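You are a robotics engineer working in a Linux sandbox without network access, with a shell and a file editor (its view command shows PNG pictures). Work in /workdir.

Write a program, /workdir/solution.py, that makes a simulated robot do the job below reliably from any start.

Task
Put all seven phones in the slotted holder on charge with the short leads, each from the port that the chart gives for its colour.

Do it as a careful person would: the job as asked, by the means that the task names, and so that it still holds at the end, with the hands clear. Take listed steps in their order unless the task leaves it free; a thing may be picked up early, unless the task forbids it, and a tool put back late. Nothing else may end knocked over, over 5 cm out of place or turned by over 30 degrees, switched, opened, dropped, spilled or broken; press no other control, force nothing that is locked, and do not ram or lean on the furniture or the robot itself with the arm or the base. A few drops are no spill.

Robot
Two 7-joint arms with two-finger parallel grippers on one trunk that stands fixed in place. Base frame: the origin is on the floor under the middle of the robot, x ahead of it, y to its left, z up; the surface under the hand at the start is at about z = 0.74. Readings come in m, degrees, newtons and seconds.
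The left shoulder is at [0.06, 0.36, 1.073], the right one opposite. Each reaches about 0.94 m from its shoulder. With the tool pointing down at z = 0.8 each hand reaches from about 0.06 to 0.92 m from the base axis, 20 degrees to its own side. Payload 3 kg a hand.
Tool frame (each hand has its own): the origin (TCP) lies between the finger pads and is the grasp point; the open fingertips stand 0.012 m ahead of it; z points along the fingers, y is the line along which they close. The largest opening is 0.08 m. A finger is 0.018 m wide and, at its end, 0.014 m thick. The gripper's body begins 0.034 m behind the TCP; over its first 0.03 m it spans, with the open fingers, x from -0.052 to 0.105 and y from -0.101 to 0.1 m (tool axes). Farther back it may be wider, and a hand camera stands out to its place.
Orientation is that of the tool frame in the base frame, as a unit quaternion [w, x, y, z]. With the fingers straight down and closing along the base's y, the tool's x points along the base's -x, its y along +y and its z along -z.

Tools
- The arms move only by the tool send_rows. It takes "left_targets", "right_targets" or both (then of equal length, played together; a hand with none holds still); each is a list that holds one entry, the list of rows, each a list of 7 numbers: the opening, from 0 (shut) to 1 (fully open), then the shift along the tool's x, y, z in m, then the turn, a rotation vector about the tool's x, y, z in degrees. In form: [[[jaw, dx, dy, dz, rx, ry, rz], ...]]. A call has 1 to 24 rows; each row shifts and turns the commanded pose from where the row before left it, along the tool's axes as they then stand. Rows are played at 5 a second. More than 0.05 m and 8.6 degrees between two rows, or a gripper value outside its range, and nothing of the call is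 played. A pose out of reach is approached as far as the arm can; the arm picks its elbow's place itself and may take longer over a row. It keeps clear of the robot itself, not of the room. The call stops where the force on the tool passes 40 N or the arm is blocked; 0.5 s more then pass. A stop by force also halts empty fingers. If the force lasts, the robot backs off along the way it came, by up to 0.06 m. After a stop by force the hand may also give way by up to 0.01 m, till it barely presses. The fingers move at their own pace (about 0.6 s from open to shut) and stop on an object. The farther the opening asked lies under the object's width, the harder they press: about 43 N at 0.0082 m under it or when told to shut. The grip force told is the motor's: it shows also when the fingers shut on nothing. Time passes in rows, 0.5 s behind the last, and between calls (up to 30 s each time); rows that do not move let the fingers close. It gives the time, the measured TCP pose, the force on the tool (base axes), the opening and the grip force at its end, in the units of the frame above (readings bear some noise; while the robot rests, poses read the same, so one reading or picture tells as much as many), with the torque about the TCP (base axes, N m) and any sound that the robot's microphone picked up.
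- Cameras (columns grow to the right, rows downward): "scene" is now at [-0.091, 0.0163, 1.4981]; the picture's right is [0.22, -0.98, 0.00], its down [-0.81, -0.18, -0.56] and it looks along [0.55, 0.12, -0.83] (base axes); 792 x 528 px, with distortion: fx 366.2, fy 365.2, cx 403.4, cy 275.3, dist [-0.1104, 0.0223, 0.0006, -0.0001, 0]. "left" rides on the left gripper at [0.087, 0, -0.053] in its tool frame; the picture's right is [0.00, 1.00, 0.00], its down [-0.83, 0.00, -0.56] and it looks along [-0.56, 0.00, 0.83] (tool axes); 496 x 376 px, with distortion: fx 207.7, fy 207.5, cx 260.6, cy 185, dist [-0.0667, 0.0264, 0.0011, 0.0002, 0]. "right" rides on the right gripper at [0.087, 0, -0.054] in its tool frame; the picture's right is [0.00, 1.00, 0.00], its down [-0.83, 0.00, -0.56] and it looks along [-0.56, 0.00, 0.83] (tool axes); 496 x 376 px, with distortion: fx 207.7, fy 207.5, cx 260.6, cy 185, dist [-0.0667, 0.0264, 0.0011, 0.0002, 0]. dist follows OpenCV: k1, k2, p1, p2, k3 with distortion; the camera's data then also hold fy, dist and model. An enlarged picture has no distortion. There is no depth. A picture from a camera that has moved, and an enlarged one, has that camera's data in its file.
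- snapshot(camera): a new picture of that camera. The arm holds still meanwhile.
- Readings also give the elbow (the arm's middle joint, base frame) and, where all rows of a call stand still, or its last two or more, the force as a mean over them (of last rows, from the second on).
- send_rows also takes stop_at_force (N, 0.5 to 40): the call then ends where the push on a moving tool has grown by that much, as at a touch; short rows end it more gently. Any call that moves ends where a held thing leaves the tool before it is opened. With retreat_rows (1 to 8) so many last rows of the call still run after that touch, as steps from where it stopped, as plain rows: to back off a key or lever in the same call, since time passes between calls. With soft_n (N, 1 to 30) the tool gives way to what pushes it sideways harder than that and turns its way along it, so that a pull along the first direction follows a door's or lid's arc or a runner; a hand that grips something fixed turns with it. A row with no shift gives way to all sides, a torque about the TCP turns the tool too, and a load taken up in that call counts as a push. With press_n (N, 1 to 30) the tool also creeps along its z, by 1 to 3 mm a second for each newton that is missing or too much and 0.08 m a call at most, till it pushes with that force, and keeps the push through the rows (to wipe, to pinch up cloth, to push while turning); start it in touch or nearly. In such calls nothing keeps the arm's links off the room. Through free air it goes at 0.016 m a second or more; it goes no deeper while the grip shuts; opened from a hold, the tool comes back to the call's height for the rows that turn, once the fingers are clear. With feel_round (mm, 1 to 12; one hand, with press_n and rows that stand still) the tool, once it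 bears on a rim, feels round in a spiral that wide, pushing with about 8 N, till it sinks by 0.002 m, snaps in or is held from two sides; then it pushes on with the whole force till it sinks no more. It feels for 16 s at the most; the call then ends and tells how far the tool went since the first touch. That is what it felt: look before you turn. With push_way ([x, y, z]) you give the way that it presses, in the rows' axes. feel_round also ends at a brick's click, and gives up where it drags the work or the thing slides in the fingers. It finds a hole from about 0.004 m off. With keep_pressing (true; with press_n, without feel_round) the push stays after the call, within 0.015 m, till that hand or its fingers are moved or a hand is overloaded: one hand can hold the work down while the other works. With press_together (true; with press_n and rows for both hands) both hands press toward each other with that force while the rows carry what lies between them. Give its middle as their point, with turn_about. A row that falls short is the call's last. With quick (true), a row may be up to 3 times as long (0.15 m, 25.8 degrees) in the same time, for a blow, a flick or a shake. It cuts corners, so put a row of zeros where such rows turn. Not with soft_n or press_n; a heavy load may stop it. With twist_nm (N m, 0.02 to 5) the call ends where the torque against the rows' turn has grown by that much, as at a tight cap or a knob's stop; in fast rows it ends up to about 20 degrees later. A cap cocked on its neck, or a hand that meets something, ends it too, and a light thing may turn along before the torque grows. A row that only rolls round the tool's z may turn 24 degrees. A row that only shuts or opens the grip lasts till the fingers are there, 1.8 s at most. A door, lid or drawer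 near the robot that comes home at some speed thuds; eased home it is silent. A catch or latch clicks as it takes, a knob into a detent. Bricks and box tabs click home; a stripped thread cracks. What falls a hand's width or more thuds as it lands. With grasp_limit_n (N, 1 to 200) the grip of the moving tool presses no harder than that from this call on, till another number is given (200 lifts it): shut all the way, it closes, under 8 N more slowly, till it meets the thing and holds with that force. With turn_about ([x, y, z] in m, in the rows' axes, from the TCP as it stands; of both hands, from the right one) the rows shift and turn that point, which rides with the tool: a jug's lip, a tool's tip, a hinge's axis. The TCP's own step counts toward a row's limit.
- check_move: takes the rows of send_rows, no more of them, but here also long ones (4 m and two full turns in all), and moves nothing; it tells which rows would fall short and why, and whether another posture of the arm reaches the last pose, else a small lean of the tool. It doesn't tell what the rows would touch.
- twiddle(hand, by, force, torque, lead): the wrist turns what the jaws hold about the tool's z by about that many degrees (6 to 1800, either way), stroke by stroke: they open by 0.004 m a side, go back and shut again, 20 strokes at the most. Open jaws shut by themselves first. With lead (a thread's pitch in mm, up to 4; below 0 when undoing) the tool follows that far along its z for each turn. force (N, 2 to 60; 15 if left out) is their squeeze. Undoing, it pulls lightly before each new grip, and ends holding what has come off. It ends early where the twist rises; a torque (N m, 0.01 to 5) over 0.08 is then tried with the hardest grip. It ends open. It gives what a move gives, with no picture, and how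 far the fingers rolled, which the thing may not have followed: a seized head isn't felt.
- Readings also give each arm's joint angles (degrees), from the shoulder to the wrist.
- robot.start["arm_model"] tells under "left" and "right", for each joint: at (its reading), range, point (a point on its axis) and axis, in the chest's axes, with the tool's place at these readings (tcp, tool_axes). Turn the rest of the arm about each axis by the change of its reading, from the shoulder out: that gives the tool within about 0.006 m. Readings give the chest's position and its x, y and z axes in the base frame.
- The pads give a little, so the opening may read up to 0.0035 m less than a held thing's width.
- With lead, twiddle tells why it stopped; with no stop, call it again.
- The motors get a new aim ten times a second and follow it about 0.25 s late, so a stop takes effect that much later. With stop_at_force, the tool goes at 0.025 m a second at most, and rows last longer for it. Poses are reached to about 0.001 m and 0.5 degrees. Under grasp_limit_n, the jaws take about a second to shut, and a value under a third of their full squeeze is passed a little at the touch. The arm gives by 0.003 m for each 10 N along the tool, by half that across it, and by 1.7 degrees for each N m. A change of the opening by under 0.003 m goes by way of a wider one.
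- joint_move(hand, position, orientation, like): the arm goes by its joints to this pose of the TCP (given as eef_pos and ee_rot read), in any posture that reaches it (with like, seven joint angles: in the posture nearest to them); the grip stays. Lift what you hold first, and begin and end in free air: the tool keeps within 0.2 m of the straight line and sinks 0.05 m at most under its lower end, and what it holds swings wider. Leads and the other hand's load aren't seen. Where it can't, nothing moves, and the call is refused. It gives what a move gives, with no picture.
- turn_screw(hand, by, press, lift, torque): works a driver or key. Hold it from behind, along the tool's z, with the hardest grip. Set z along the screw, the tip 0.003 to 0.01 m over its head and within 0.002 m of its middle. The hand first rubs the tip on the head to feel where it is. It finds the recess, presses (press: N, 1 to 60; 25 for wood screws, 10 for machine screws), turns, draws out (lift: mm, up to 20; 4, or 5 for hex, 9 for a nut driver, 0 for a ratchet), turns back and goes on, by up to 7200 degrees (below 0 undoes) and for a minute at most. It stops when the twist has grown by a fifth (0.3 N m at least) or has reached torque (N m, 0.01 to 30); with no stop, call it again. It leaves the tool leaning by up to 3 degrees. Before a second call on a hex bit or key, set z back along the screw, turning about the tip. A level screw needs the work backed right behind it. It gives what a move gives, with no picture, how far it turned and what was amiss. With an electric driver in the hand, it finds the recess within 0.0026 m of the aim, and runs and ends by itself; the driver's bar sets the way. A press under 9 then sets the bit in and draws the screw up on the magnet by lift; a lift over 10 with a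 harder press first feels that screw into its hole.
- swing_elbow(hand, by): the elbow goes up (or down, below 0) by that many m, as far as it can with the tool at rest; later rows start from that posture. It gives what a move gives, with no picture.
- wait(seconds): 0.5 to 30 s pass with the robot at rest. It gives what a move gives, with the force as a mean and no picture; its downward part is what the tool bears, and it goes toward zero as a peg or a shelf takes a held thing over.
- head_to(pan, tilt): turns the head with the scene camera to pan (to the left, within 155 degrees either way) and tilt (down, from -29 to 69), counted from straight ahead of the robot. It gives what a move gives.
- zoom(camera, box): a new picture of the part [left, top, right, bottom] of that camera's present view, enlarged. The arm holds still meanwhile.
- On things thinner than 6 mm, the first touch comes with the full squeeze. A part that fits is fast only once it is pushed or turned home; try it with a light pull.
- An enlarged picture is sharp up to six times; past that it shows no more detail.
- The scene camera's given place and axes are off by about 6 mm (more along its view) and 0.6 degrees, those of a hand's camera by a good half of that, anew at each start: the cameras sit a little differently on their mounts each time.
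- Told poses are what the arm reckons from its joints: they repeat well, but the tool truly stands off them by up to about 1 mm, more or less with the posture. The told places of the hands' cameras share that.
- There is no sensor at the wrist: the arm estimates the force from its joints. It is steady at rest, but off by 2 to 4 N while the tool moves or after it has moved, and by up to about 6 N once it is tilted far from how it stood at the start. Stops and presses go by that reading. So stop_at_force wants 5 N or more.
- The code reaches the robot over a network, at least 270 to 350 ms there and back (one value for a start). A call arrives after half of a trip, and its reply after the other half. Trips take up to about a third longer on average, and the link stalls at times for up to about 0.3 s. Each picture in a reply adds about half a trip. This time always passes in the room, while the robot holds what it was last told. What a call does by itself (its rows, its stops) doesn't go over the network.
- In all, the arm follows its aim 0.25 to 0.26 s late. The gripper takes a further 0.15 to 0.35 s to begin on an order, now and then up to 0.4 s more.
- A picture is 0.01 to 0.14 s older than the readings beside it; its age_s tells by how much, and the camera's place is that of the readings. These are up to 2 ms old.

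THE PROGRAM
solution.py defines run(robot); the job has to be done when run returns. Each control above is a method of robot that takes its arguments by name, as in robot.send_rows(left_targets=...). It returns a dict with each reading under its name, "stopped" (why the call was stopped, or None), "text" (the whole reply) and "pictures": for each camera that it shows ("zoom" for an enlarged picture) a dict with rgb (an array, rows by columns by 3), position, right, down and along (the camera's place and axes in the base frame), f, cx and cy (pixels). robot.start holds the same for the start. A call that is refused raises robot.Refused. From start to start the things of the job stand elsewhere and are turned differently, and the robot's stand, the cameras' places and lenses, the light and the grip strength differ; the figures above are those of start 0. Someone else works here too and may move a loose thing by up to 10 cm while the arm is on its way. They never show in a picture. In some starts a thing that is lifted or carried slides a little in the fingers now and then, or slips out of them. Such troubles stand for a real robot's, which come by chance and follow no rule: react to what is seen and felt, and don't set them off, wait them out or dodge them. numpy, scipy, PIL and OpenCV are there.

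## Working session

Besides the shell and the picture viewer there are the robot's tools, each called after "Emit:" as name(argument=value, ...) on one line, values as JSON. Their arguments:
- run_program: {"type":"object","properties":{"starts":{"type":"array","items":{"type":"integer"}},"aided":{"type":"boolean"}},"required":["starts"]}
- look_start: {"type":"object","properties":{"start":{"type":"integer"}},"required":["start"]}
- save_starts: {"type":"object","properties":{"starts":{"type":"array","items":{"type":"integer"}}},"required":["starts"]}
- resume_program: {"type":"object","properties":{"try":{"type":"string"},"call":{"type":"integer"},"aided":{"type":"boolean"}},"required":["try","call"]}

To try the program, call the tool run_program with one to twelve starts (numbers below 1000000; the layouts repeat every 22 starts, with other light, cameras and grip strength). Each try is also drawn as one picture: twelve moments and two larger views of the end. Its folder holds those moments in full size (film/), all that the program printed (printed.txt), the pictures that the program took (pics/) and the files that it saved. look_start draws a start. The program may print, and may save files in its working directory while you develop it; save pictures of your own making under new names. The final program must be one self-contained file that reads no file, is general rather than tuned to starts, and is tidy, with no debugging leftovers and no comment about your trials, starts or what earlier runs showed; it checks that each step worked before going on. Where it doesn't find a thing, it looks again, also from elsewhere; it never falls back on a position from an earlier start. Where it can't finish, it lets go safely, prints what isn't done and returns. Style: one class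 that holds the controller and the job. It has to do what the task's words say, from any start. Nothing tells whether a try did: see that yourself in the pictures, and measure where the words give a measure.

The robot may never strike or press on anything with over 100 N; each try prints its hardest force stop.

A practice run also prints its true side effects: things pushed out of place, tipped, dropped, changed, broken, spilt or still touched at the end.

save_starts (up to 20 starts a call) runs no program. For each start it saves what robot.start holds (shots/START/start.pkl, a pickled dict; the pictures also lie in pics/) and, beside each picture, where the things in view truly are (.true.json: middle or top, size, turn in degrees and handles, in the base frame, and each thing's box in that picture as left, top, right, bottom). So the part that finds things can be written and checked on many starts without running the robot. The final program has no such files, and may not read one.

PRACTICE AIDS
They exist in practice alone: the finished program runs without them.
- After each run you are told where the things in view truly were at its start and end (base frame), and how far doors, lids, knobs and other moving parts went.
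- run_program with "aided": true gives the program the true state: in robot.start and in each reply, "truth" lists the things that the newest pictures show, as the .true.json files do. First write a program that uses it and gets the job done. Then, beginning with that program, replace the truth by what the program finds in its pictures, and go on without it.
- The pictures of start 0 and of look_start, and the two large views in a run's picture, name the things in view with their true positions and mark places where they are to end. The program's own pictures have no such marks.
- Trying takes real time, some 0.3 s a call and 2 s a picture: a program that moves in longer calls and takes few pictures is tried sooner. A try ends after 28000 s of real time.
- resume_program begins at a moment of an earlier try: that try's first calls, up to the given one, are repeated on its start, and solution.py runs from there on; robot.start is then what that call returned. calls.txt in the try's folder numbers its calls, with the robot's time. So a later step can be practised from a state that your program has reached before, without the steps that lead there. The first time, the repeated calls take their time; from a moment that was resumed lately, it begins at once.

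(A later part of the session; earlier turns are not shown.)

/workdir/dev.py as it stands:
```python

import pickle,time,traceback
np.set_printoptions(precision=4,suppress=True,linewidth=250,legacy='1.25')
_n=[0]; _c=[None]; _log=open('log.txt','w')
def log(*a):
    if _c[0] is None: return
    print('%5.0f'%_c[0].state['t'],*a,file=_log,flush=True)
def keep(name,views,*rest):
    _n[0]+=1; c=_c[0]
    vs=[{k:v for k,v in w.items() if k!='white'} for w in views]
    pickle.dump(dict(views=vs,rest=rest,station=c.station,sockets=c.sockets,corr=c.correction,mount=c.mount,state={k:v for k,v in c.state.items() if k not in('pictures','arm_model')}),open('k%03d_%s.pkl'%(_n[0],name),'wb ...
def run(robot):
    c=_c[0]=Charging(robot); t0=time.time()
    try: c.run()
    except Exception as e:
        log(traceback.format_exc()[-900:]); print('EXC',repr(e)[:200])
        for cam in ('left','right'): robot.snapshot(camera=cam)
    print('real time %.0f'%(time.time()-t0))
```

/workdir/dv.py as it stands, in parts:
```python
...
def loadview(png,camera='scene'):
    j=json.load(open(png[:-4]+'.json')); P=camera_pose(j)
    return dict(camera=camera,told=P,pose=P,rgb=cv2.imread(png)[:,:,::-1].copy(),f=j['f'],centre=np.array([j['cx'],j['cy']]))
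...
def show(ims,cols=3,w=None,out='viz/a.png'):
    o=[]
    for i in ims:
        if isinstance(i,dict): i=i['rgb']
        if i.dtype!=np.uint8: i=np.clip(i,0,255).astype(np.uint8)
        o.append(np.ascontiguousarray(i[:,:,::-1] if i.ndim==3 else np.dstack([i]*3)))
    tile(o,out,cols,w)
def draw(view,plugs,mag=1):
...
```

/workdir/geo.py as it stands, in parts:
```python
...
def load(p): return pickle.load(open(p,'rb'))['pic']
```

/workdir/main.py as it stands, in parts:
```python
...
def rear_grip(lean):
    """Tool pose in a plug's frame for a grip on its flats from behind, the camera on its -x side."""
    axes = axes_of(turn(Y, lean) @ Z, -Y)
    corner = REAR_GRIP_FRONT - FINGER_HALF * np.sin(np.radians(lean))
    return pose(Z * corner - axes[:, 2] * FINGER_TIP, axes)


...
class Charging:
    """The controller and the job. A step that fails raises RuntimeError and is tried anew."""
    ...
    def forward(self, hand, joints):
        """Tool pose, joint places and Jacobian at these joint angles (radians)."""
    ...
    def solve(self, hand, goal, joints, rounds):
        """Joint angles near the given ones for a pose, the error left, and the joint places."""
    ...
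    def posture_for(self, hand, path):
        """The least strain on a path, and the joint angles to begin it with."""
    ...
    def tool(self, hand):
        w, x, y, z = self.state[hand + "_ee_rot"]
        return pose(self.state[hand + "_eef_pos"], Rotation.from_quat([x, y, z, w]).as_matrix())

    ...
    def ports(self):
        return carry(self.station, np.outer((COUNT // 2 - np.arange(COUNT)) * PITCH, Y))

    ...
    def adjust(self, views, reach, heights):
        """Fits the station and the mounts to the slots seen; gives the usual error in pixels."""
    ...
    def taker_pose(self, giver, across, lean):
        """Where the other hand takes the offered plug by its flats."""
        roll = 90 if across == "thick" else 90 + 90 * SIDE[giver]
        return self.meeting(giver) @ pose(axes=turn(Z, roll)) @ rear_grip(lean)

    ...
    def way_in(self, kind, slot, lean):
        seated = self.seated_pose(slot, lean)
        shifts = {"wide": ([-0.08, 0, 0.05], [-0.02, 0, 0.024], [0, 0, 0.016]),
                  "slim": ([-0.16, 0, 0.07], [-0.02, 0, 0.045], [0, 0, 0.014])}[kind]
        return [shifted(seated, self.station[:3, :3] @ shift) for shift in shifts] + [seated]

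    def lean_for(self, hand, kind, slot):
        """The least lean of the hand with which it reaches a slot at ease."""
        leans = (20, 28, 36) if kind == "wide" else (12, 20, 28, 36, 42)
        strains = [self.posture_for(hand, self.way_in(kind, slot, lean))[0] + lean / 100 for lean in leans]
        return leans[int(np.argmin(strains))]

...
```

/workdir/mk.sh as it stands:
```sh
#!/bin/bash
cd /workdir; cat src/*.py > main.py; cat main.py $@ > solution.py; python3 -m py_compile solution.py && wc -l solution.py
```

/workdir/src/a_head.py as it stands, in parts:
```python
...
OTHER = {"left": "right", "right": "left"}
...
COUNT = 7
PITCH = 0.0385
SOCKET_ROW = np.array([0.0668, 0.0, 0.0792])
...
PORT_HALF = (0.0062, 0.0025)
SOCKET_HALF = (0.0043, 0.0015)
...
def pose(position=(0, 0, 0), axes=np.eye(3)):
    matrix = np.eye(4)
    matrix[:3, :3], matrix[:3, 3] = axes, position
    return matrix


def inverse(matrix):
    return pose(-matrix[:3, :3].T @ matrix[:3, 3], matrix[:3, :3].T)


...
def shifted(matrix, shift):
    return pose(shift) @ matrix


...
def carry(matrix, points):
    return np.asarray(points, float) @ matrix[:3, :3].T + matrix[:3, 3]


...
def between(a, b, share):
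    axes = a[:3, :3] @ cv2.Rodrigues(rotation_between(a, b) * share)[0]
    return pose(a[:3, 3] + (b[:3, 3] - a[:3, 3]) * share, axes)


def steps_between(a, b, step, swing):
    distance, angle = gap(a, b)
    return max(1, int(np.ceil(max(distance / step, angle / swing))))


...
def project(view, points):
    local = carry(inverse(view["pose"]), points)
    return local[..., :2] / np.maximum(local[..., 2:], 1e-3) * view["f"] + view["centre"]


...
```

Emit:
run_program(starts=[0,2,3])

```text
start 0: the program ran to its end; ended at 69 s after 40 calls; force stops 0; side effects: ch lead0 a is still touched; picture: runs/011_start0/film.png
truly, at the start (base frame, m): short lead middle [0.355, 0.024, 0.742]; wide plug middle [0.347, 0.21, 0.744], turned 91.0 degrees; slim plug middle [0.363, -0.16, 0.743], turned 94.0 degrees; short lead middle [0.384, 0.09, 0.742]; wide plug middle [0.393, 0.276, 0.744], turned 86.0 degrees; slim plug middle [0.376, -0.093, 0.743], turned 88.0 degrees; short lead middle [0.402, 0.028, 0.742]; wide plug middle [0.407, 0.214, 0.744], turned 87.0 degrees; slim plug middle [0.396, -0.156, 0.743], turned 89.0 degrees; short lead middle [0.433, 0.086, 0.742]; wide plug middle [0.433, 0.272, 0.744], turned 88.0 degrees; slim plug middle [0.433, -0.098, 0.743], turned 93.0 degrees; short lead middle [0.458, 0.042, 0.742]; wide plug middle [0.458, 0.228, 0.744], turned 88.0 degrees; slim plug middle [0.458, -0.142, 0.743], turned 93.0 degrees; short lead middle [0.483, 0.086, 0.742]
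truly, at the end (base frame, m): short lead middle [0.355, 0.028, 0.758]; wide plug middle [0.347, 0.209, 0.794], turned -88.0 degrees; slim plug middle [0.363, -0.154, 0.743], turned 105.0 degrees; short lead middle [0.384, 0.09, 0.742]; wide plug middle [0.393, 0.276, 0.744], turned 86.0 degrees; slim plug middle [0.376, -0.093, 0.743], turned 88.0 degrees; short lead middle [0.402, 0.028, 0.742]; wide plug middle [0.407, 0.214, 0.744], turned 87.0 degrees; slim plug middle [0.396, -0.156, 0.743], turned 89.0 degrees; short lead middle [0.433, 0.086, 0.742]; wide plug middle [0.433, 0.272, 0.744], turned 88.0 degrees; slim plug middle [0.433, -0.098, 0.743], turned 93.0 degrees; short lead middle [0.458, 0.042, 0.742]; wide plug middle [0.458, 0.228, 0.744], turned 88.0 degrees; slim plug middle [0.458, -0.142, 0.743], turned 93.0 degrees; short lead middle [0.483, 0.086, 0.742]
EXC RuntimeError('the hands cannot meet')
real time 80

start 2: the program ran to its end; ended at 120 s after 61 calls; force stops 0; side effects: none; picture: runs/011_start2/film.png
truly, at the start (base frame, m): short lead middle [0.353, -0.129, 0.742]; wide plug middle [0.349, 0.057, 0.744], turned 89.0 degrees; slim plug middle [0.357, -0.312, 0.743], turned 92.0 degrees; short lead middle [0.367, -0.068, 0.742]; wide plug middle [0.359, 0.117, 0.744], turned 91.0 degrees; slim plug middle [0.375, -0.252, 0.743], turned 94.0 degrees; short lead middle [0.408, -0.108, 0.742]; wide plug middle [0.408, 0.078, 0.744], turned 88.0 degrees; slim plug middle [0.408, -0.292, 0.743], turned 93.0 degrees; short lead middle [0.433, -0.064, 0.742]; wide plug middle [0.433, 0.122, 0.744], turned 88.0 degrees; slim plug middle [0.433, -0.248, 0.743], turned 93.0 degrees; short lead middle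 [0.461, -0.123, 0.742]; wide plug middle [0.459, 0.063, 0.744], turned 89.0 degrees; slim plug middle [0.464, -0.306, 0.743], turned 92.0 degrees; short lead middle [0.48, -0.057, 0.742]
truly, at the end (base frame, m): short lead middle [0.353, -0.129, 0.742]; wide plug middle [0.349, 0.057, 0.744], turned 89.0 degrees; slim plug middle [0.357, -0.312, 0.743], turned 99.0 degrees; short lead middle [0.512, -0.268, 0.808]; wide plug middle [0.568, -0.199, 0.812], turned 90.0 degrees; slim plug middle [0.375, -0.274, 0.747], turned -99.0 degrees; short lead middle [0.408, -0.108, 0.742]; wide plug middle [0.408, 0.078, 0.744], turned 88.0 degrees; slim plug middle [0.408, -0.292, 0.743], turned 22.0 degrees; short lead middle [0.433, -0.064, 0.742]; wide plug middle [0.433, 0.122, 0.744], turned 88.0 degrees; slim plug middle [0.433, -0.248, 0.743], turned 86.0 degrees; short lead middle [0.461, -0.123, 0.742]; wide plug middle [0.459, 0.063, 0.744], turned 89.0 degrees; slim plug middle [0.464, -0.306, 0.743], turned 92.0 degrees; short lead middle [0.48, -0.057, 0.742]
EXC RuntimeError('the slim plug is out of reach')
real time 179

start 3: the program ran to its end; ended at 188 s after 101 calls; force stops 1, the hardest at 40 N; side effects: none; picture: runs/011_start3/film.png
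truly, at the start (base frame, m): short lead middle [0.39, -0.052, 0.742]; wide plug middle [0.386, 0.134, 0.744], turned 90.0 degrees; slim plug middle [0.394, -0.236, 0.743], turned 92.0 degrees; short lead middle [0.421, -0.015, 0.742]; wide plug middle [0.421, 0.171, 0.744], turned 88.0 degrees; slim plug middle [0.421, -0.198, 0.743], turned 94.0 degrees; short lead middle [0.442, -0.083, 0.742]; wide plug middle [0.451, 0.103, 0.744], turned 93.0 degrees; slim plug middle [0.432, -0.266, 0.743], turned 87.0 degrees; short lead middle [0.466, -0.013, 0.742]; wide plug middle [0.46, 0.173, 0.744], turned 88.0 degrees; slim plug middle [0.472, -0.196, 0.743], turned 92.0 degrees; short lead middle [0.51, -0.073, 0.742]; wide plug middle [0.506, 0.113, 0.744], turned 90.0 degrees; slim plug middle [0.515, -0.257, 0.743], turned 92.0 degrees; short lead middle [0.563, -0.002, 0.742]
truly, at the end (base frame, m): short lead middle [0.642, -0.103, 0.89]; wide plug middle [0.618, -0.149, 0.812], turned 90.0 degrees; slim plug middle [0.684, -0.073, 0.89], turned -90.0 degrees; short lead middle [0.421, 0.004, 0.742]; wide plug middle [0.413, 0.19, 0.744], turned 89.0 degrees; slim plug middle [0.421, -0.18, 0.743], turned 98.0 degrees; short lead middle [0.442, -0.083, 0.742]; wide plug middle [0.451, 0.103, 0.744], turned 92.0 degrees; slim plug middle [0.432, -0.266, 0.743], turned 86.0 degrees; short lead middle [0.466, -0.013, 0.742]; wide plug middle [0.46, 0.173, 0.744], turned 88.0 degrees; slim plug middle [0.472, -0.196, 0.743], turned 92.0 degrees; short lead middle [0.51, -0.073, 0.742]; wide plug middle [0.506, 0.113, 0.744], turned 90.0 degrees; slim plug middle [0.515, -0.257, 0.743], turned 92.0 degrees; short lead middle [0.563, -0.002, 0.742]
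EXC RuntimeError('a move ended early: stopped in row 8 (left hand): the held thing left the tool; the commanded pose is now the measured one')
real time 273
```

```bash
cd /workdir && for s in 0 2 3; do echo == $s; cat runs/011_start$s/log.txt; done; ls runs/011_start3 runs/011_start3/film
```

```text
== 0
   47 [0.5674 0.0651 0.8024] {'scene': array([-0.0004,  0.0006, -0.018 ,  0.0005,  0.0001,  0.0137]), 'right': array([ 0.0021, -0.0016, -0.0031, -0.0042, -0.0038,  0.0049]), 'left': array([-0.0001,  0.0008, -0.002 , -0.0023,  0.0049,  0.0093])} ['red', 'yellow', 'green', 'white', 'purple', 'orange', 'black'] ['yellow', 'white', 'red', 'orange', 'green', 'black', 'purple'] 47.3
   47 PORT 7 47.3
   47 pick left wide [-226 155 4.1] head 94 pitch 1 roll 0 strain 0.88 clear 0.091
   62   fit 0.88 top 0.96 [-222 153 4.4] head 93 pitch 2 roll -1 crowd 0.00
   67   gripped 0.0148 [-0.0914 -0.2128  0.5776] None
   68   pass width strain 1.02 [0.     0.0102 0.0023]
   68 Traceback (most recent call last):
  File "solution.py", line 1070, in run
    try: c.run()
         ~~~~~^^
  File "solution.py", line 1044, in run
    self.plug_in("left", "wide", best[2], self.ports()[port])
    ~~~~~~~~~~~~^^^^^^^^^^^^^^^^^^^^^^^^^^^^^^^^^^^^^^^^^^^^^
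  File "solution.py", line 1020, in plug_in
    self.pass_over(giver, kind, held, lean, self.way_in(kind, slot, lean))
    ~~~~~~~~~~~~~~^^^^^^^^^^^^^^^^^^^^^^^^^^^^^^^^^^^^^^^^^^^^^^^^^^^^^^^^
  File "solution.py", line 948, in pass_over
    raise RuntimeError("the hands cannot meet")
RuntimeError: the hands cannot meet

== 2
   48 [ 0.5667 -0.0844  0.8025] {'scene': array([-0.0004,  0.0001, -0.0351, -0.0011,  0.0019,  0.017 ]), 'right': array([ 0.0027,  0.0013, -0.0045,  0.0007,  0.0019,  0.0081]), 'left': array([-0.0011, -0.0025,  0.0005, -0.004 , -0.0031,  0.0095])} ['red', 'yellow', 'green', 'white', 'purple', 'orange', 'black'] ['yellow', 'white', 'red', 'orange', 'green', 'black', 'purple'] 47.5
   48 PORT 7 47.5
   48 pick left wide [-214 214 4.6] head 94 pitch 1 roll -1 strain 0.47 clear 0.100
   62   fit 0.88 top 0.97 [-211 210 6.7] head 93 pitch 7 roll -0 crowd 0.00
   67   gripped 0.0146 [0.1212 0.4899 0.1066] None
   69   pass width strain 0.95 [0.     0.0094 0.0029]
   80   taken 0.0071 [2.2, -0.7, 1.4]
   95   touch [-0.6889  0.414   8.758 ] False 95.2
  102   felt [ 1.8111  1.914  -0.342 ] True 102.5 stopped in row 3 (right hand): it sank and bears again, or is held from two sides; the com
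  112   new slims [('0.79', '[-205 -190 6.2] head 171 pitch -0 roll -44')]
  112 pick right slim [-205 -190 6.2] head 171 pitch -0 roll -44 strain 1.21 clear 0.132
  112 Traceback (most recent call last):
  File "solution.py", line 1070, in run
    try: c.run()
         ~~~~~^^
  File "solution.py", line 1050, in run
    self.plug_in("right", "slim", slims[0][2], self.sockets[phones.index(chart[port])])
    ~~~~~~~~~~~~^^^^^^^^^^^^^^^^^^^^^^^^^^^^^^^^^^^^^^^^^^^^^^^^^^^^^^^^^^^^^^^^^^^^^^^
  File "solution.py", line 1019, in plug_in
    held = self.pick(giver, kind, plug)
  File "solution.py", line 884, in pick
    raise RuntimeError(f"the {kind} plug is out of reach")
RuntimeError: the slim plug is out of reach

== 3
   46 [ 0.6177 -0.0354  0.802 ] {'scene': array([-0.0005, -0.0004, -0.0164,  0.0054, -0.004 , -0.0018]), 'right': array([-0.0022,  0.0018, -0.0079, -0.001 ,  0.0004, -0.0066]), 'left': array([-0.0002,  0.0029,  0.0022, -0.0016,  0.0067,  0.0031])} ['red', 'yellow', 'green', 'white', 'purple', 'orange', 'black'] ['yellow', 'white', 'red', 'orange', 'green', 'black', 'purple'] 46.1
   46 PORT 7 46.1
   46 pick left wide [-237 181 4.6] head 92 pitch 1 roll 0 strain 0.47 clear 0.106
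   60   fit 0.89 top 0.95 [-232 179 6.9] head 91 pitch 5 roll -1 crowd 0.00
   65   gripped 0.0149 [ 0.295   0.2739 -0.0479] None
   66   pass width strain 0.52 [0.     0.0092 0.0027]
   78   taken 0.0072 [-1.8, -2.3, -0.5]
   92   touch [-0.2986 -0.5978  9.5917] False 92.0
   98   felt [-0.7986  2.0022  0.5917] True 98.3 stopped in row 3 (right hand): it sank and bears again, or is held from two sides; the com
  105   new slims [('0.94', '[-253 -199 3.4] head -177 pitch 1 roll -2')]
  105 pick right slim [-253 -199 3.4] head -177 pitch 1 roll -2 strain 0.87 clear 0.182
  121   fit 0.76 top 0.95 [-249 -197 5.7] head -176 pitch -3 roll -26 crowd 0.00
  126   gripped 0.0108 [-0.0919 -0.1717  0.2872] None
  127   pass width strain 0.47 [0.     0.0096 0.0024]
  139   taken 0.0058 [0.3, 4.7, 0.2]
  154   touch [-0.0865  0.2226  5.121 ] False 154.1
  158   felt [-0.6865 -0.0774 -0.279 ] True 157.9 stopped in row 3 (left hand): it sank and bears again, or is held from two sides; the comm
  166 PORT 6 165.8
  166 pick left wide [-201 219 4.1] head 89 pitch -1 roll -2 strain 0.50 clear 0.090
  178   fit 0.89 top 0.95 [-197 216 5.3] head 90 pitch 2 roll -0 crowd 0.00
  183   gripped 0.0149 [-0.4236 -0.1997 -0.1219] None
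  184   pass width strain 0.54 [0.     0.0092 0.0022]
  187 y", line 1044, in run
    self.plug_in("left", "wide", best[2], self.ports()[port])
    ~~~~~~~~~~~~^^^^^^^^^^^^^^^^^^^^^^^^^^^^^^^^^^^^^^^^^^^^^
  File "solution.py", line 1020, in plug_in
    self.pass_over(giver, kind, held, lean, self.way_in(kind, slot, lean))
    ~~~~~~~~~~~~~~^^^^^^^^^^^^^^^^^^^^^^^^^^^^^^^^^^^^^^^^^^^^^^^^^^^^^^^^
  File "solution.py", line 949, in pass_over
    self.go(giver, shifted(self.aim[giver], Z * 0.05), offer)
    ~~~~~~~^^^^^^^^^^^^^^^^^^^^^^^^^^^^^^^^^^^^^^^^^^^^^^^^^^
  File "solution.py", line 551, in go
    self.go_both({hand: path}, **options)
    ~~~~~~~~~~~~^^^^^^^^^^^^^^^^^^^^^^^^^
  File "solution.py", line 555, in go_both
    raise RuntimeError(f"a move ended early: {self.state['stopped'] or 'out of reach'}")
RuntimeError: a move ended early: stopped in row 8 (left hand): the held thing left the tool; the commanded pose is now the measured one

runs/011_start3:
calls.txt
film
film.png
k001_pick.pkl
k002_inhand.pkl
k003_hover.pkl
k004_seated.pkl
k005_survey.pkl
k006_pick.pkl
k007_inhand.pkl
k008_hover.pkl
k009_seated.pkl
k010_survey.pkl
k011_pick.pkl
log.txt
pics
printed.txt
solution.py

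runs/011_start3/film:
00_0s.png
01_14s.png
02_34s.png
03_46s.png
04_62s.png
05_75s.png
06_98s.png
07_112s.png
08_131s.png
09_148s.png
10_178s.png
11_188s.png
```

View /workdir/runs/011_start3/film.png

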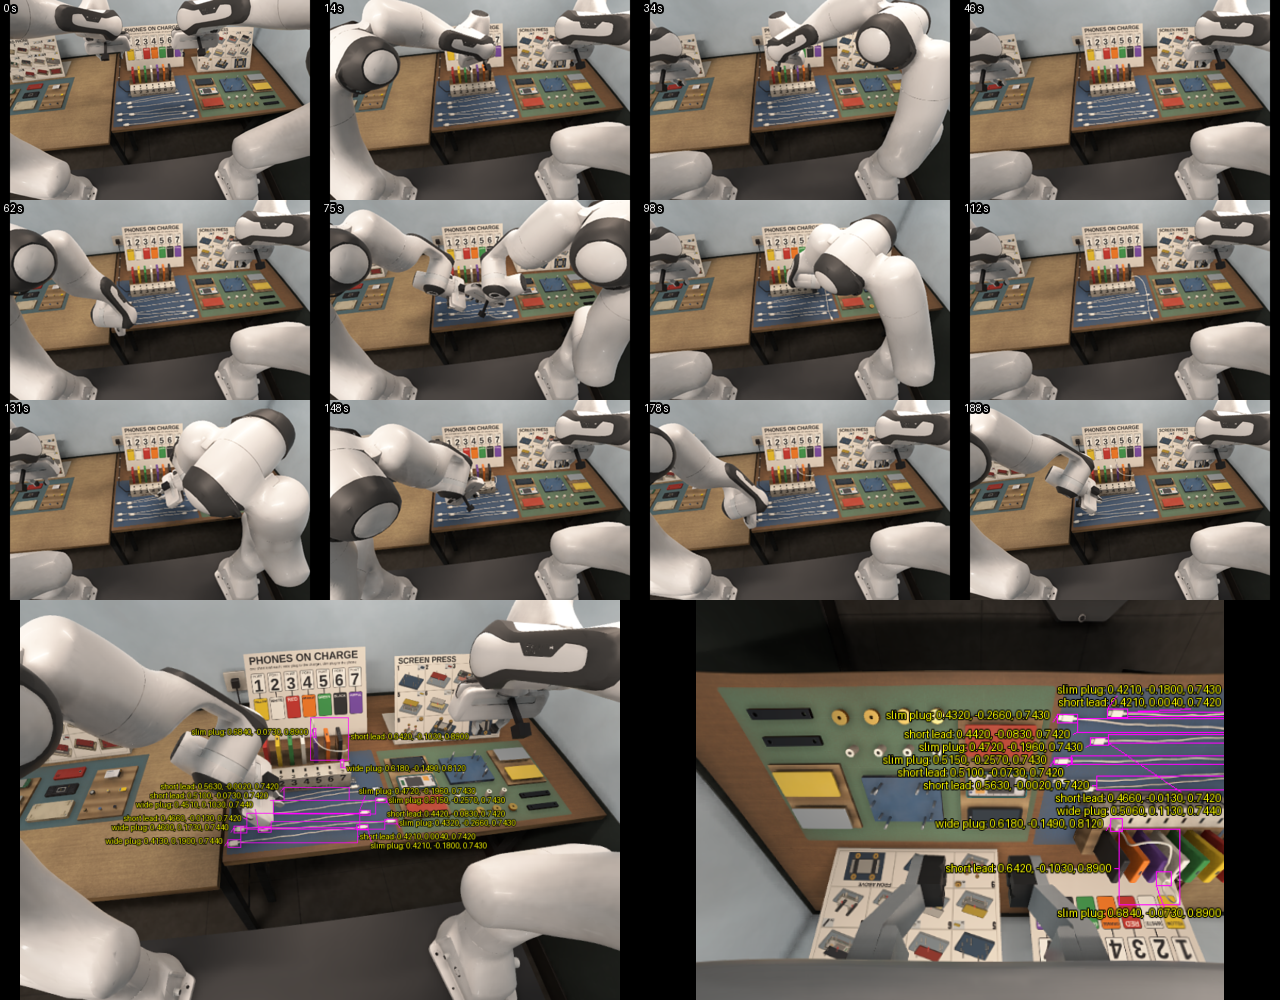

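```bash
cd /workdir && cat > kv.py <<'E'
import sys
from dv import *
ims=[]
for f in sys.argv[2:]:
    d=pickle.load(open(f,'rb'))
    for v in d['views']:
        im=v['rgb'].copy()
        cv2.putText(im,f.split('/')[-1][:-4],(4,14),0,.5,(255,255,0),1,cv2.LINE_AA)
        ims.append(im)
c=int(sys.argv[1])
show(ims,c,1500//c if c>1 else None)
E
python3 kv.py 3 runs/011_start3/k00[2345789]*.pkl runs/011_start3/k010*.pkl; cat tile.py; cut -c1-150 runs/011_start3/calls.txt | sed -n 28,101p
```

```text
import sys, cv2, numpy as np
def tile(files,out,cols=3,w=None,label=True):
    ims=[cv2.imread(f) if isinstance(f,str) else f for f in files]
    w=w or max(i.shape[1] for i in ims)
    ims=[cv2.resize(i,(w,int(i.shape[0]*w/i.shape[1])),interpolation=cv2.INTER_CUBIC if w>i.shape[1] else cv2.INTER_AREA) for i in ims]
    h=max(i.shape[0] for i in ims)
    ims=[np.pad(i,((0,h-i.shape[0]),(0,0),(0,0))) for i in ims]
    if label:
        for i,f in zip(ims,files):
            if isinstance(f,str): cv2.putText(i,f.split('/')[-1][:-4],(3,14),0,.5,(0,255,255),1)
    while len(ims)%cols: ims.append(np.zeros_like(ims[0]))
    cv2.imwrite(out,np.vstack([np.hstack(ims[i:i+cols]) for i in range(0,len(ims),cols)]))
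if __name__=='__main__':
    tile(sys.argv[4:],sys.argv[1],int(sys.argv[2]),int(sys.argv[3]))
28 47.9 s zoom
29 50.8 s zoom
30 55.9 s joint_move
31 57.5 s send_rows
32 57.8 s zoom
33 60.0 s send_rows
34 60.3 s zoom
35 62.1 s send_rows
36 63.5 s send_rows
37 64.9 s send_rows
38 66.1 s send_rows
39 68.8 s send_rows
40 73.5 s joint_move
41 74.9 s send_rows
42 76.6 s send_rows
43 78.0 s send_rows
44 79.4 s send_rows
45 80.8 s send_rows
46 82.5 s send_rows
47 82.9 s zoom
48 87.0 s joint_move
49 89.6 s send_rows
50 89.9 s zoom
51 92.0 s send_rows
52 98.3 s send_rows
53 98.6 s zoom
54 100.2 s send_rows
55 101.6 s send_rows
56 105.3 s joint_move
57 105.7 s zoom
58 108.5 s zoom
59 111.6 s zoom
60 114.1 s joint_move
61 115.5 s send_rows
62 115.8 s zoom
63 120.7 s send_rows
64 121.0 s zoom
65 122.7 s send_rows
66 124.2 s send_rows
67 125.6 s send_rows
68 126.8 s send_rows
69 131.1 s send_rows
70 134.9 s joint_move
71 136.3 s send_rows
72 137.9 s send_rows
73 139.3 s send_rows
74 140.8 s send_rows
75 142.0 s send_rows
76 143.7 s send_rows
77 144.0 s zoom
78 148.5 s joint_move
79 151.5 s send_rows
80 151.8 s zoom
81 154.1 s send_rows
82 157.9 s send_rows
83 158.2 s zoom
84 159.7 s send_rows
85 161.8 s send_rows
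86 165.8 s joint_move
87 166.2 s zoom
88 168.8 s zoom
89 171.5 s zoom
90 174.3 s joint_move
91 175.8 s send_rows
92 176.1 s zoom
93 178.3 s send_rows
94 178.7 s zoom
95 180.4 s send_rows
96 181.8 s send_rows
97 183.3 s send_rows
98 184.5 s send_rows
99 186.9 s send_rows
100 187.3 s snapshot
101 187.8 s snapshot
```

View /workdir/viz/a.png

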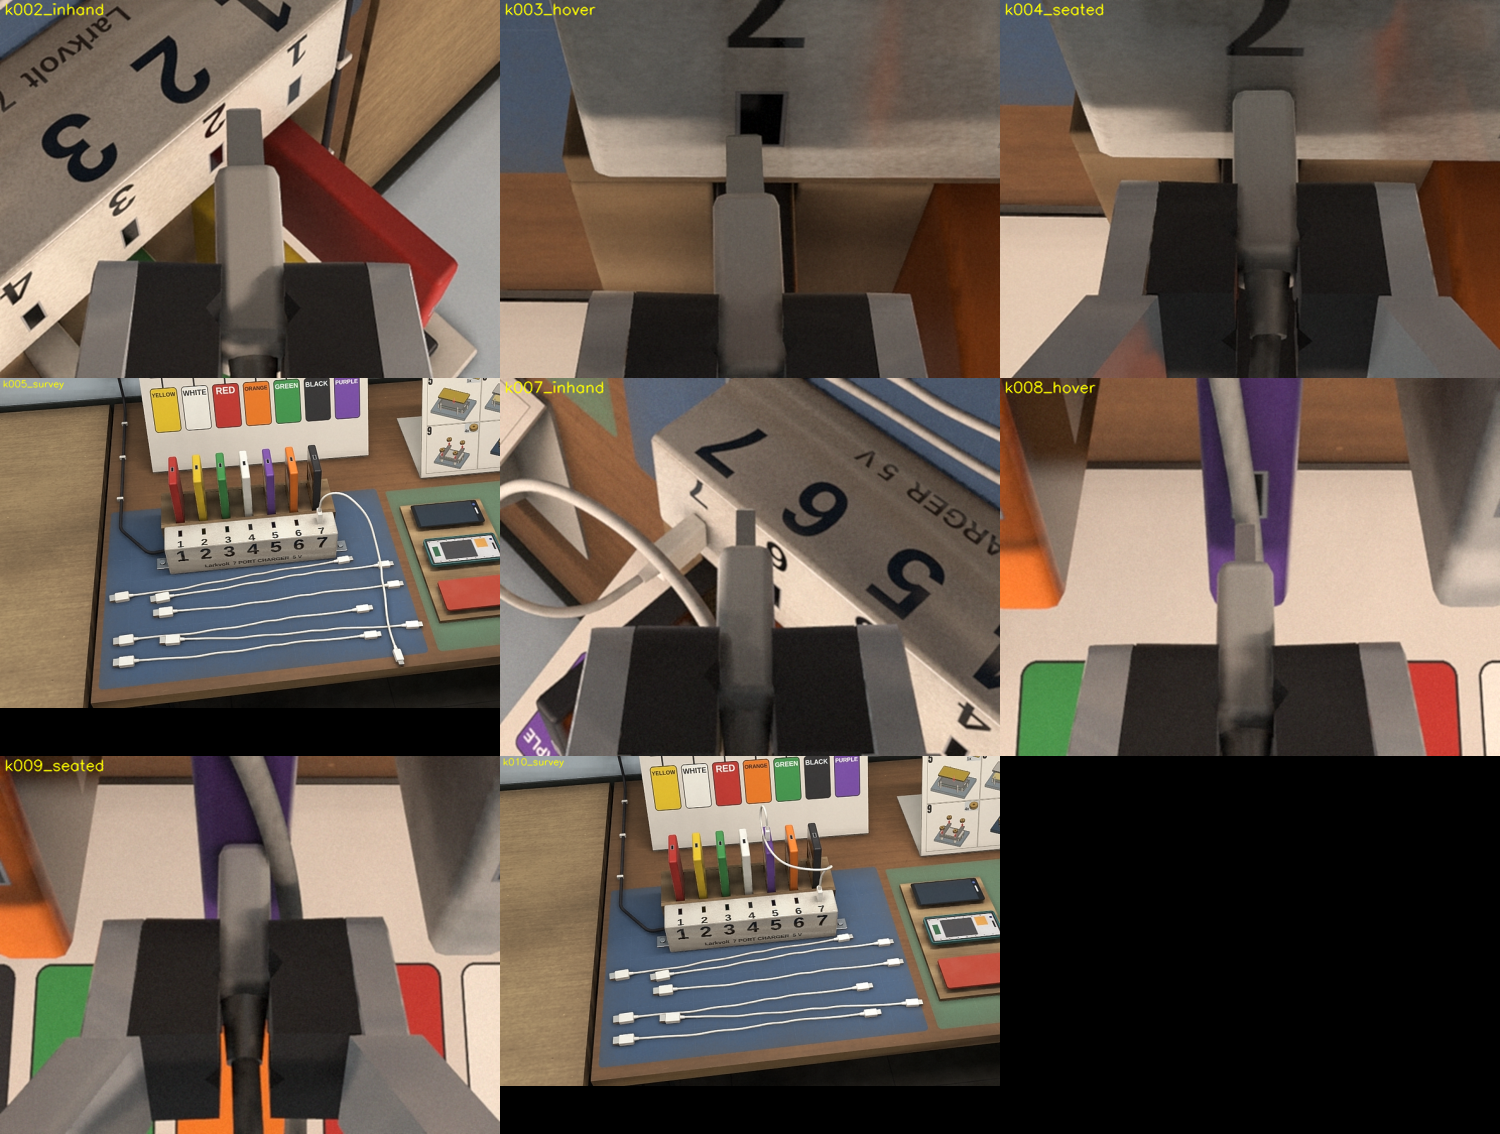

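```bash
cd /workdir && nproc && cat > t10.py <<'E'
from dv import *
st=[]
for s in range(20):
    j=json.load(open(glob.glob('shots/%d/pics/*scene.true.json'%s)[0] if glob.glob('shots/%d/pics/*scene.true.json'%s) else glob.glob('shots/%d/**/*scene*true.json'%s,recursive=True)[0]))
    if s==0: print([ (t['name'] if 'name' in t else t) for t in (j if isinstance(j,list) else j['things'])][:40]); print((j if isinstance(j,list) else j['things'])[0])
E
python3 t10.py; ls shots/0 shots/0/pics
```

```text
2
['short lead', 'wide plug', 'slim plug', 'short lead', 'wide plug', 'slim plug', 'short lead', 'wide plug', 'slim plug', 'short lead', 'wide plug', 'slim plug', 'short lead', 'wide plug', 'slim plug', 'short lead']
{'name': 'short lead', 'centre': [0.355, 0.024, 0.742], 'corners': [[0.348, 0.193, 0.744], [0.363, -0.145, 0.743], [0.363, -0.145, 0.743], [0.348, 0.193, 0.744]], 'top_z': 0.744, 'box': [372, 293, 511, 315]}
shots/0:
pics
start.pkl

shots/0/pics:
000_left.json
000_left.png
000_left.true.json
000_right.json
000_right.png
000_right.true.json
000_scene.json
000_scene.png
000_scene.true.json
```

```bash
cd /workdir && cat t8.py | head -40; cat > t10.py <<'E'
from dv import *
import sys
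S={}
for s in range(20):
    class Q: start=pickle.load(open('/workdir/shots/%d/start.pkl'%s,'rb'))
    c=Charging(Q)
    v=loadview('shots/%d/pics/000_scene.png'%s)
    T=[]
    for cam in ('scene','left','right'):
        j=json.load(open('shots/%d/pics/000_%s.true.json'%(s,cam)))
        T+= j if isinstance(j,list) else j['things']
    w=sorted({tuple(t['centre']) for t in T if t['name']=='wide plug'}); sl=sorted({tuple(t['centre']) for t in T if t['name']=='slim plug'})
    print(s,len(w),len(sl),np.round(np.min(w,0),3)[:2],np.round(np.max(w,0),3)[:2],np.round(np.min(sl,0),3)[:2],np.round(np.max(sl,0),3)[:2],{t['name'] for t in T}-{'wide plug','slim plug','short lead'}, Q.start['chest position'])
E
python3 t10.py
```

```text
from dv import *
import time
ims=[]
for s in (0,1):
    D=pickle.load(open(f'runs/009_start{s}/D.pkl','rb')); S=D['station']
    plane=S@pose([0,0,MAT_LEVEL])
    for v,sg in zip(D['mat'],(1,-1)):
        v['white']=whiteness(v['rgb']); t=time.time()
        P=find_plugs(v,plane,np.arange(-.27,-.02,.001),np.arange(-.02,.3,.001)-(.28 if sg<0 else 0),PLUGS)
        print(round(time.time()-t,1),[(round(p[0],2),p[1][0]) for p in P])
        ims.append(draw(v,P))
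show(ims,2,900)
0 5 5 [0.347 0.21 ] [0.458 0.276] [ 0.363 -0.16 ] [ 0.458 -0.093] set() [-0.0001, 0.0, 1.073]
1 5 5 [0.342 0.242] [0.458 0.333] [ 0.336 -0.117] [ 0.458 -0.035] set() [-0.0001, 0.0001, 1.073]
2 5 5 [0.349 0.057] [0.459 0.122] [ 0.357 -0.312] [ 0.464 -0.248] set() [0.0001, -0.0001, 1.073]
3 5 5 [0.386 0.103] [0.506 0.173] [ 0.394 -0.266] [ 0.515 -0.196] set() [-0.0, -0.0, 1.073]
4 5 5 [0.344 0.2  ] [0.457 0.285] [ 0.346 -0.169] [ 0.474 -0.084] set() [0.0001, -0.0001, 1.0728]
5 5 5 [0.436 0.07 ] [0.556 0.184] [ 0.44 -0.3 ] [ 0.568 -0.186] set() [-0.0, -0.0001, 1.073]
6 5 5 [0.455 0.108] [0.548 0.184] [ 0.443 -0.262] [ 0.55  -0.186] set() [-0.0001, -0.0003, 1.073]
7 5 5 [0.354 0.208] [0.454 0.274] [ 0.334 -0.162] [ 0.458 -0.096] set() [-0.0, 0.0001, 1.0729]
8 5 5 [0.359 0.207] [0.455 0.272] [ 0.358 -0.163] [ 0.465 -0.098] set() [0.0001, -0.0001, 1.073]
9 5 5 [0.438 0.128] [0.558 0.179] [ 0.44  -0.242] [ 0.558 -0.19 ] set() [-0.0001, -0.0001, 1.073]
10 5 5 [0.486 0.119] [0.608 0.182] [ 0.495 -0.25 ] [ 0.608 -0.187] set() [-0.0002, 0.0, 1.073]
11 5 5 [0.341 0.1  ] [0.459 0.172] [ 0.345 -0.269] [ 0.447 -0.198] set() [0.0, 0.0001, 1.0729]
12 5 5 [0.507 0.165] [0.609 0.222] [ 0.507 -0.204] [ 0.591 -0.148] set() [0.0001, 0.0001, 1.0732]
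13 5 5 [0.486 0.217] [0.598 0.285] [ 0.486 -0.153] [ 0.615 -0.084] set() [-0.0001, -0.0002, 1.0728]
14 5 5 [0.335 0.211] [0.455 0.272] [ 0.353 -0.159] [ 0.469 -0.098] set() [0.0001, 0.0001, 1.0729]
15 5 5 [0.339 0.26 ] [0.453 0.322] [ 0.344 -0.11 ] [ 0.464 -0.048] set() [-0.0, 0.0001, 1.073]
16 5 5 [0.341 0.197] [0.458 0.272] [ 0.353 -0.173] [ 0.458 -0.098] set() [0.0001, 0.0001, 1.0729]
17 5 5 [0.332 0.204] [0.445 0.283] [ 0.351 -0.165] [ 0.439 -0.086] set() [-0.0, -0.0, 1.0729]
18 5 5 [0.45  0.196] [0.549 0.284] [ 0.468 -0.173] [ 0.545 -0.085] set() [-0.0001, 0.0001, 1.0731]
19 5 5 [0.461 0.206] [0.555 0.272] [ 0.468 -0.163] [ 0.549 -0.098] set() [0.0, -0.0001, 1.0731]
```

```bash
cd /workdir && cat > t11.py <<'E'
from dv import *
import time
c=Charging(R)
def trace(hand,j,path):
    here=c.forward(hand,j)[0]; J=[];E=[]
    for goal in path:
        n=steps_between(here,goal,.05,10)
        for s in range(1,n+1):
            j,e,p=c.solve(hand,between(here,goal,s/n),j,8)
        print('   ',np.degrees(j).round(0),'elbow %.2f err %.4f'%(p[3,2],e), goal[:3,3].round(2)); here=goal
if __name__=='__main__':
  for xy in ((0.567,0.065),(0.567,-0.085),(0.72,0.08)):
    c.station=pose([*xy,0.802]); c.sockets=c.ports()+SOCKET_ROW
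    for giver,kind,slot in (('left','wide',c.ports()[6]),('right','slim',c.sockets[4])):
        taker=OTHER[giver]; lean=c.lean_for(taker,kind,slot)
        take=c.taker_pose(giver,'width',lean); ready=shifted(take@pose([.03,0,-.04]),Z*.08)
        path=[ready,take,*c.way_in(kind,slot,lean)]
        s,j=c.posture_for(taker,path); print(xy,taker,kind,lean,'strain %.2f'%s)
        if j is not None: trace(taker,j,path)
E
python3 t11.py
```

```text
(0.567, 0.065) right wide 20 strain 0.98
    [ 74.  -3. -16. 138. 142.   4. -74.] elbow 1.39 err 0.0001 [0.36 0.05 0.99]
    [ 71.  15. -18. 132. 147.  18. -80.] elbow 1.36 err 0.0000 [0.4  0.07 0.89]
    [100.  25. -56. 142.  27.  12.  23.] elbow 1.34 err 0.0000 [ 0.48 -0.05  0.88]
    [ 81.  31. -42. 132.  32.  12.  16.] elbow 1.31 err 0.0001 [ 0.54 -0.05  0.85]
    [ 77.  33. -39. 128.  33.  12.  14.] elbow 1.30 err 0.0000 [ 0.56 -0.05  0.84]
    [ 74.  35. -36. 127.  34.  10.  13.] elbow 1.29 err 0.0009 [ 0.56 -0.05  0.83]
(0.567, 0.065) left slim 12 strain 0.77
    [ 39. -24.   3. 162.  92.  23. -36.] elbow 1.40 err 0.0000 [0.37 0.09 0.99]
    [ 37.   2.   2. 150. 117.  27. -67.] elbow 1.39 err 0.0001 [0.4  0.06 0.89]
    [ 36.   1.   4. 136. -14.  35.  51.] elbow 1.39 err 0.0000 [0.47 0.03 0.98]
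    [ 31.  20.   1. 113. -11.  37.  40.] elbow 1.34 err 0.0000 [0.61 0.03 0.95]
    [ 31.  25.   0. 110. -11.  35.  40.] elbow 1.32 err 0.0010 [0.63 0.03 0.92]
    [ 31.  27.   0. 110. -11.  33.  40.] elbow 1.32 err 0.0002 [0.63 0.03 0.91]
(0.567, -0.085) right wide 20 strain 0.90
    [ 49. -25.  -3. 163. 112.  13. -54.] elbow 1.39 err 0.0001 [ 0.36 -0.1   0.99]
    [ 40.  -0.  -2. 153. 134.  26. -83.] elbow 1.39 err 0.0001 [ 0.4  -0.08  0.89]
    [ 94.  12. -65. 157.  26.   1.   6.] elbow 1.37 err 0.0002 [ 0.48 -0.2   0.88]
    [ 58.  19. -32. 146.  30.   1.  -1.] elbow 1.35 err 0.0004 [ 0.54 -0.2   0.85]
    [ 52.  22. -27. 142.  31.   1.  -2.] elbow 1.34 err 0.0000 [ 0.56 -0.2   0.84]
    [ 48.  24. -22. 141.  32.  -1.  -4.] elbow 1.33 err 0.0000 [ 0.56 -0.2   0.83]
(0.567, -0.085) left slim 12 strain 0.53
    [113.  -5. -53. 140. 108.   7. -42.] elbow 1.39 err 0.0003 [ 0.37 -0.06  0.99]
    [107.  25. -53. 133. 124.  32. -47.] elbow 1.34 err 0.0000 [ 0.4  -0.09  0.89]
    [112.  40. -69. 111.  37.  50.  28.] elbow 1.30 err 0.0006 [ 0.47 -0.12  0.98]
    [ 85.  52. -57.  86.  41.  56.  22.] elbow 1.23 err 0.0001 [ 0.61 -0.12  0.95]
    [ 80.  56. -54.  82.  43.  55.  21.] elbow 1.21 err 0.0000 [ 0.63 -0.12  0.92]
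    [ 80.  57. -53.  82.  43.  54.  21.] elbow 1.20 err 0.0002 [ 0.63 -0.12  0.91]
(0.72, 0.08) right wide 20 strain 0.41
    [ 71.  12. -25. 125. 103.  16. -40.] elbow 1.37 err 0.0000 [0.51 0.06 0.99]
    [ 67.  31. -25. 114. 117.  25. -51.] elbow 1.31 err 0.0000 [0.56 0.08 0.89]
    [ 79.  43. -49. 113.  43.  26.   6.] elbow 1.27 err 0.0003 [ 0.64 -0.04  0.88]
    [ 68.  51. -44.  99.  44.  29.   4.] elbow 1.22 err 0.0000 [ 0.7  -0.04  0.85]
    [ 65.  54. -43.  95.  44.  30.   4.] elbow 1.21 err 0.0000 [ 0.72 -0.04  0.84]
    [ 64.  56. -42.  94.  45.  29.   4.] elbow 1.20 err 0.0004 [ 0.72 -0.04  0.83]
(0.72, 0.08) left slim 12 strain 0.39
    [ 72.  -4. -46. 141.  77.  31. -36.] elbow 1.39 err 0.0004 [0.52 0.1  0.99]
    [ 68.  23. -45. 131. 101.  45. -51.] elbow 1.34 err 0.0001 [0.56 0.08 0.89]
    [ 87.  36. -63. 110.  36.  46.   8.] elbow 1.31 err 0.0004 [0.62 0.04 0.98]
    [ 59.  55. -51.  75.  41.  57.   6.] elbow 1.21 err 0.0001 [0.76 0.04 0.95]
    [ 55.  60. -49.  69.  42.  57.   7.] elbow 1.18 err 0.0000 [0.78 0.04 0.92]
    [ 54.  61. -48.  69.  43.  56.   7.] elbow 1.18 err 0.0002 [0.78 0.04 0.91]
```

```bash
cd /workdir && cat > t12.py <<'E'
from dv import *
import sys
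c=Charging(R)
ims=[]
for f,hand,kind,slot,lean in (('runs/011_start2/k003_hover.pkl','right','wide',6,20),('runs/011_start3/k003_hover.pkl','right','wide',6,20),('runs/011_start3/k008_hover.pkl','left','slim',4,12)):
    d=pickle.load(open(f,'rb')); c.station=d['station']; c.sockets=d['sockets']; c.state=d['state']; v=d['views'][0]
    s=c.ports()[slot] if kind=='wide' else c.sockets[slot]
    T=c.tool(hand); lean=np.degrees(np.arccos(-T[2,2])); plug=T@inverse(rear_grip(lean))
    print(lean,(plug[:3,3]-s)*1000,c.state[hand+'_joint angles'],c.state[hand+'_wrist_force'])
    im=draw(v,[(0,kind,plug)],2)
    half=PORT_HALF if kind=='wide' else SOCKET_HALF
    px=project(v,s+np.array([[-1,-1,0],[-1,1,0],[1,1,0],[1,-1,0]])*[*half,0])
    cv2.polylines(im,[np.round(px*2).astype(np.int32)],True,(0,255,255),1,cv2.LINE_AA)
    ims.append(im)
show(ims,3,600)
E
python3 t12.py
```

```text
20.394246175674013 [-0.1112  0.2543 16.4284] [72.9, 29.2, -44.1, 137.1, 64.9, 8.9, -27.2] [1.7, 1.4, 1.2]
20.03619313020734 [-0.0916 -0.0554 15.589 ] [65.2, 33.7, -38.1, 127.0, 46.8, 12.0, -9.8] [-0.4, -0.6, -0.8]
12.060560513819269 [-0.5743 -0.0299 14.5144] [72.4, 55.6, -51.4, 80.2, 41.4, 54.0, 16.6] [0.8, -0.5, 1.2]
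```

View /workdir/viz/a.png

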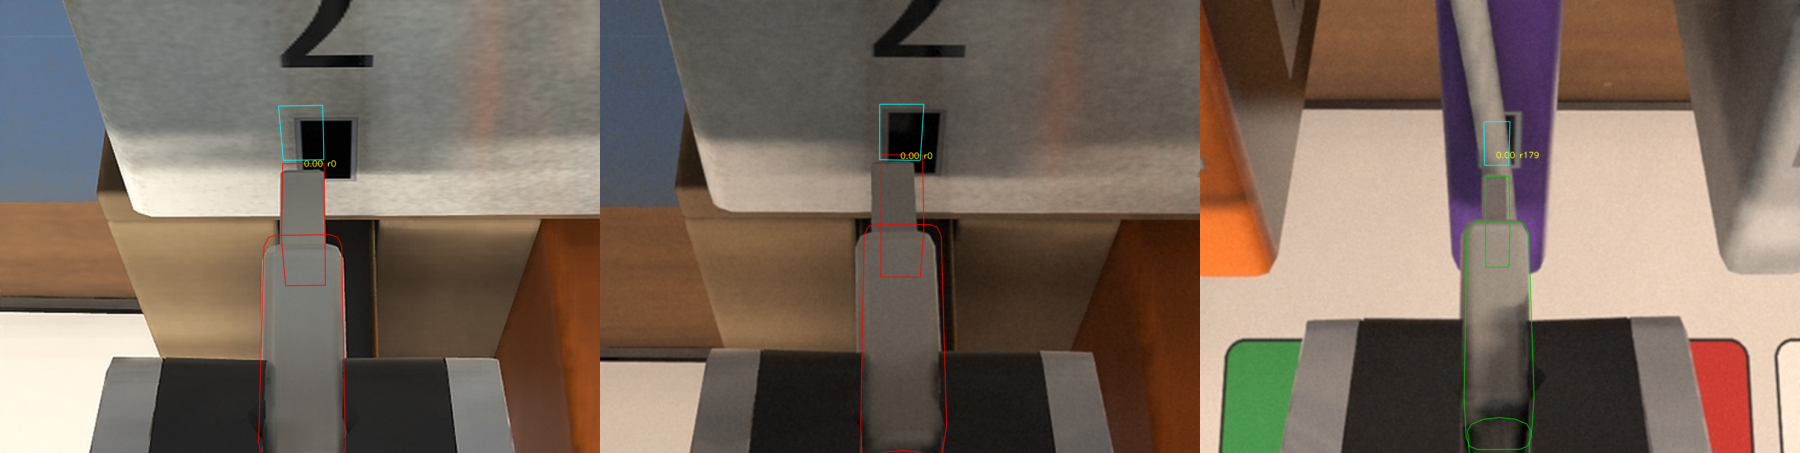

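```bash
cd /workdir && sed -i 's/^PITCH = 0.0385/PITCH = 0.038/; s/^SOCKET_ROW = .*/SOCKET_ROW = np.array([0.066, 0.0, 0.0782])/' src/a_head.py && ./mk.sh dev.py && cat dev_data.py | head -30; ls runs/009_* runs/010_* | grep -c D.pkl; cat > t13.py <<'E'
from dv import *
for f in sorted(glob.glob('runs/009_*/D.pkl')+glob.glob('runs/010_*/D.pkl')):
    D=pickle.load(open(f,'rb')); 
    c=Charging(R); c.station=pose(np.r_[D['station'][:2,3],0.8016]); c.sockets=c.ports()+SOCKET_ROW
    key=[k for k in D if k in('views','cal','calib')]
    V=D[key[0]]
    e=c.adjust(V,0.018,[]); e=c.adjust(V,0.008,[])
    dev=carry(inverse(c.station),c.sockets)-carry(inverse(c.station),c.ports())
    print(f,'%.2f'%e,c.station[:3,3],'%.2f'%np.degrees(np.arctan2(c.station[1,0],c.station[0,0])),dev.mean(0),dev.std(0),[c.correction[k][:3]*1000 for k in c.correction])
E
python3 t13.py
```

```text
1074 solution.py

import pickle,time
np.set_printoptions(precision=4,suppress=True,linewidth=200)
def run(robot):
    c=Charging(robot); t0=time.time(); D={}
    for h in HANDS: c.rest(h)
    c.find_station(); print(c.station[:3,3],c.state['t'])
    views=c.calibrate(); print(c.station[:3,3],c.station[1,0],c.correction,c.state['t'],time.time()-t0)
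    print(carry(inverse(c.station),c.sockets)*1000)
    print(c.phone_colours(views))
    D['cal']=views
    D['chart']=c.look('scene',[c.at(x,y,z) for x in(.13,.3) for y in(-.25,.25) for z in(0,.28)])
    D['mat']=[c.look('scene',[c.at(x,y*s,MAT_LEVEL) for x in(-.26,-.03) for y in(-.02,.28)]) for s in(1,-1)]
    D['all']=c.look('scene',[c.at(x,y,MAT_LEVEL) for x in(-.26,-.03) for y in(-.28,.28)])
    for h in HANDS:
        s=SIDE[h]; D[h]=[]
        p=c.at(-.14,.19*s,MAT_LEVEL)
        st=[c.viewpoint(h,p,turn(X,a*s)@axes_of(-Z,-Y*s),0.2) for a in (0,-40)]
        c.jump(h,st[0],c.posture_for(h,st)[1])
        for M in st:
            c.go(h,M); D[h].append(c.look(h,p,0.085))
        c.rest(h)
    D['station']=c.station;D['sockets']=c.sockets;D['corr']=c.correction
    print(c.state['t'],time.time()-t0)
    pickle.dump(D,open('D.pkl','wb'))
7
runs/009_start0/D.pkl 0.14 [0.568  0.0652 0.798 ] 0.28 [0.0659 0.0001 0.0781] [0. 0. 0.] [array([ 1.9499,  0.5011, -2.4913]), array([ 1.7843, -3.5782,  4.44  ]), array([-1.2932, -0.6847,  5.1535])]
runs/009_start1/D.pkl 0.11 [0.5674 0.1148 0.7981] -0.00 [0.066  0.0001 0.0781] [0.0001 0.     0.    ] [array([ -2.5489,  -0.3599, -10.4019]), array([ 3.0028, -2.9218,  8.1356]), array([-2.1576, -0.8175,  4.4936])]
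runs/010_start0/D.pkl 0.14 [0.5683 0.0653 0.8086] -0.42 [0.066  0.     0.0779] [0.0002 0.0001 0.0001] [array([ 0.7071, -1.8357, -9.4809]), array([ 2.4241,  1.8974, -4.0681]), array([-0.3522,  5.3182, -3.3525])]
runs/010_start10/D.pkl 0.12 [ 0.7181 -0.0339  0.8025] -0.73 [ 0.066  -0.      0.0781] [0.0001 0.0001 0.    ] [array([-0.6647, -1.1367,  4.05  ]), array([2.015 , 1.0446, 1.6141]), array([1.5014, 0.8902, 3.4232])]
runs/010_start2/D.pkl 0.16 [ 0.5668 -0.0843  0.8093] -0.38 [ 0.066  -0.0001  0.078 ] [0.0001 0.     0.    ] [array([ -0.2613,  -1.3538, -27.1144]), array([ 2.8951,  4.6304, -6.4142]), array([-1.6684,  1.8149, -1.4706])]
runs/010_start3/D.pkl 0.13 [ 0.6178 -0.035   0.801 ] -0.01 [0.0661 0.     0.078 ] [0.0001 0.     0.0001] [array([-2.8859, -1.2801, -2.6935]), array([-0.6297,  0.8323, -3.7053]), array([1.2503, 2.2433, 6.1143])]
runs/010_start5/D.pkl 0.08 [0.6677 0.0035 0.8034] 0.20 [0.066 0.    0.078] [0.0001 0.     0.0001] [array([ 4.5201, -2.0444, -0.1996]), array([-0.5592,  3.0729, -6.4349]), array([ 1.7443,  1.3581, -8.121 ])]
```

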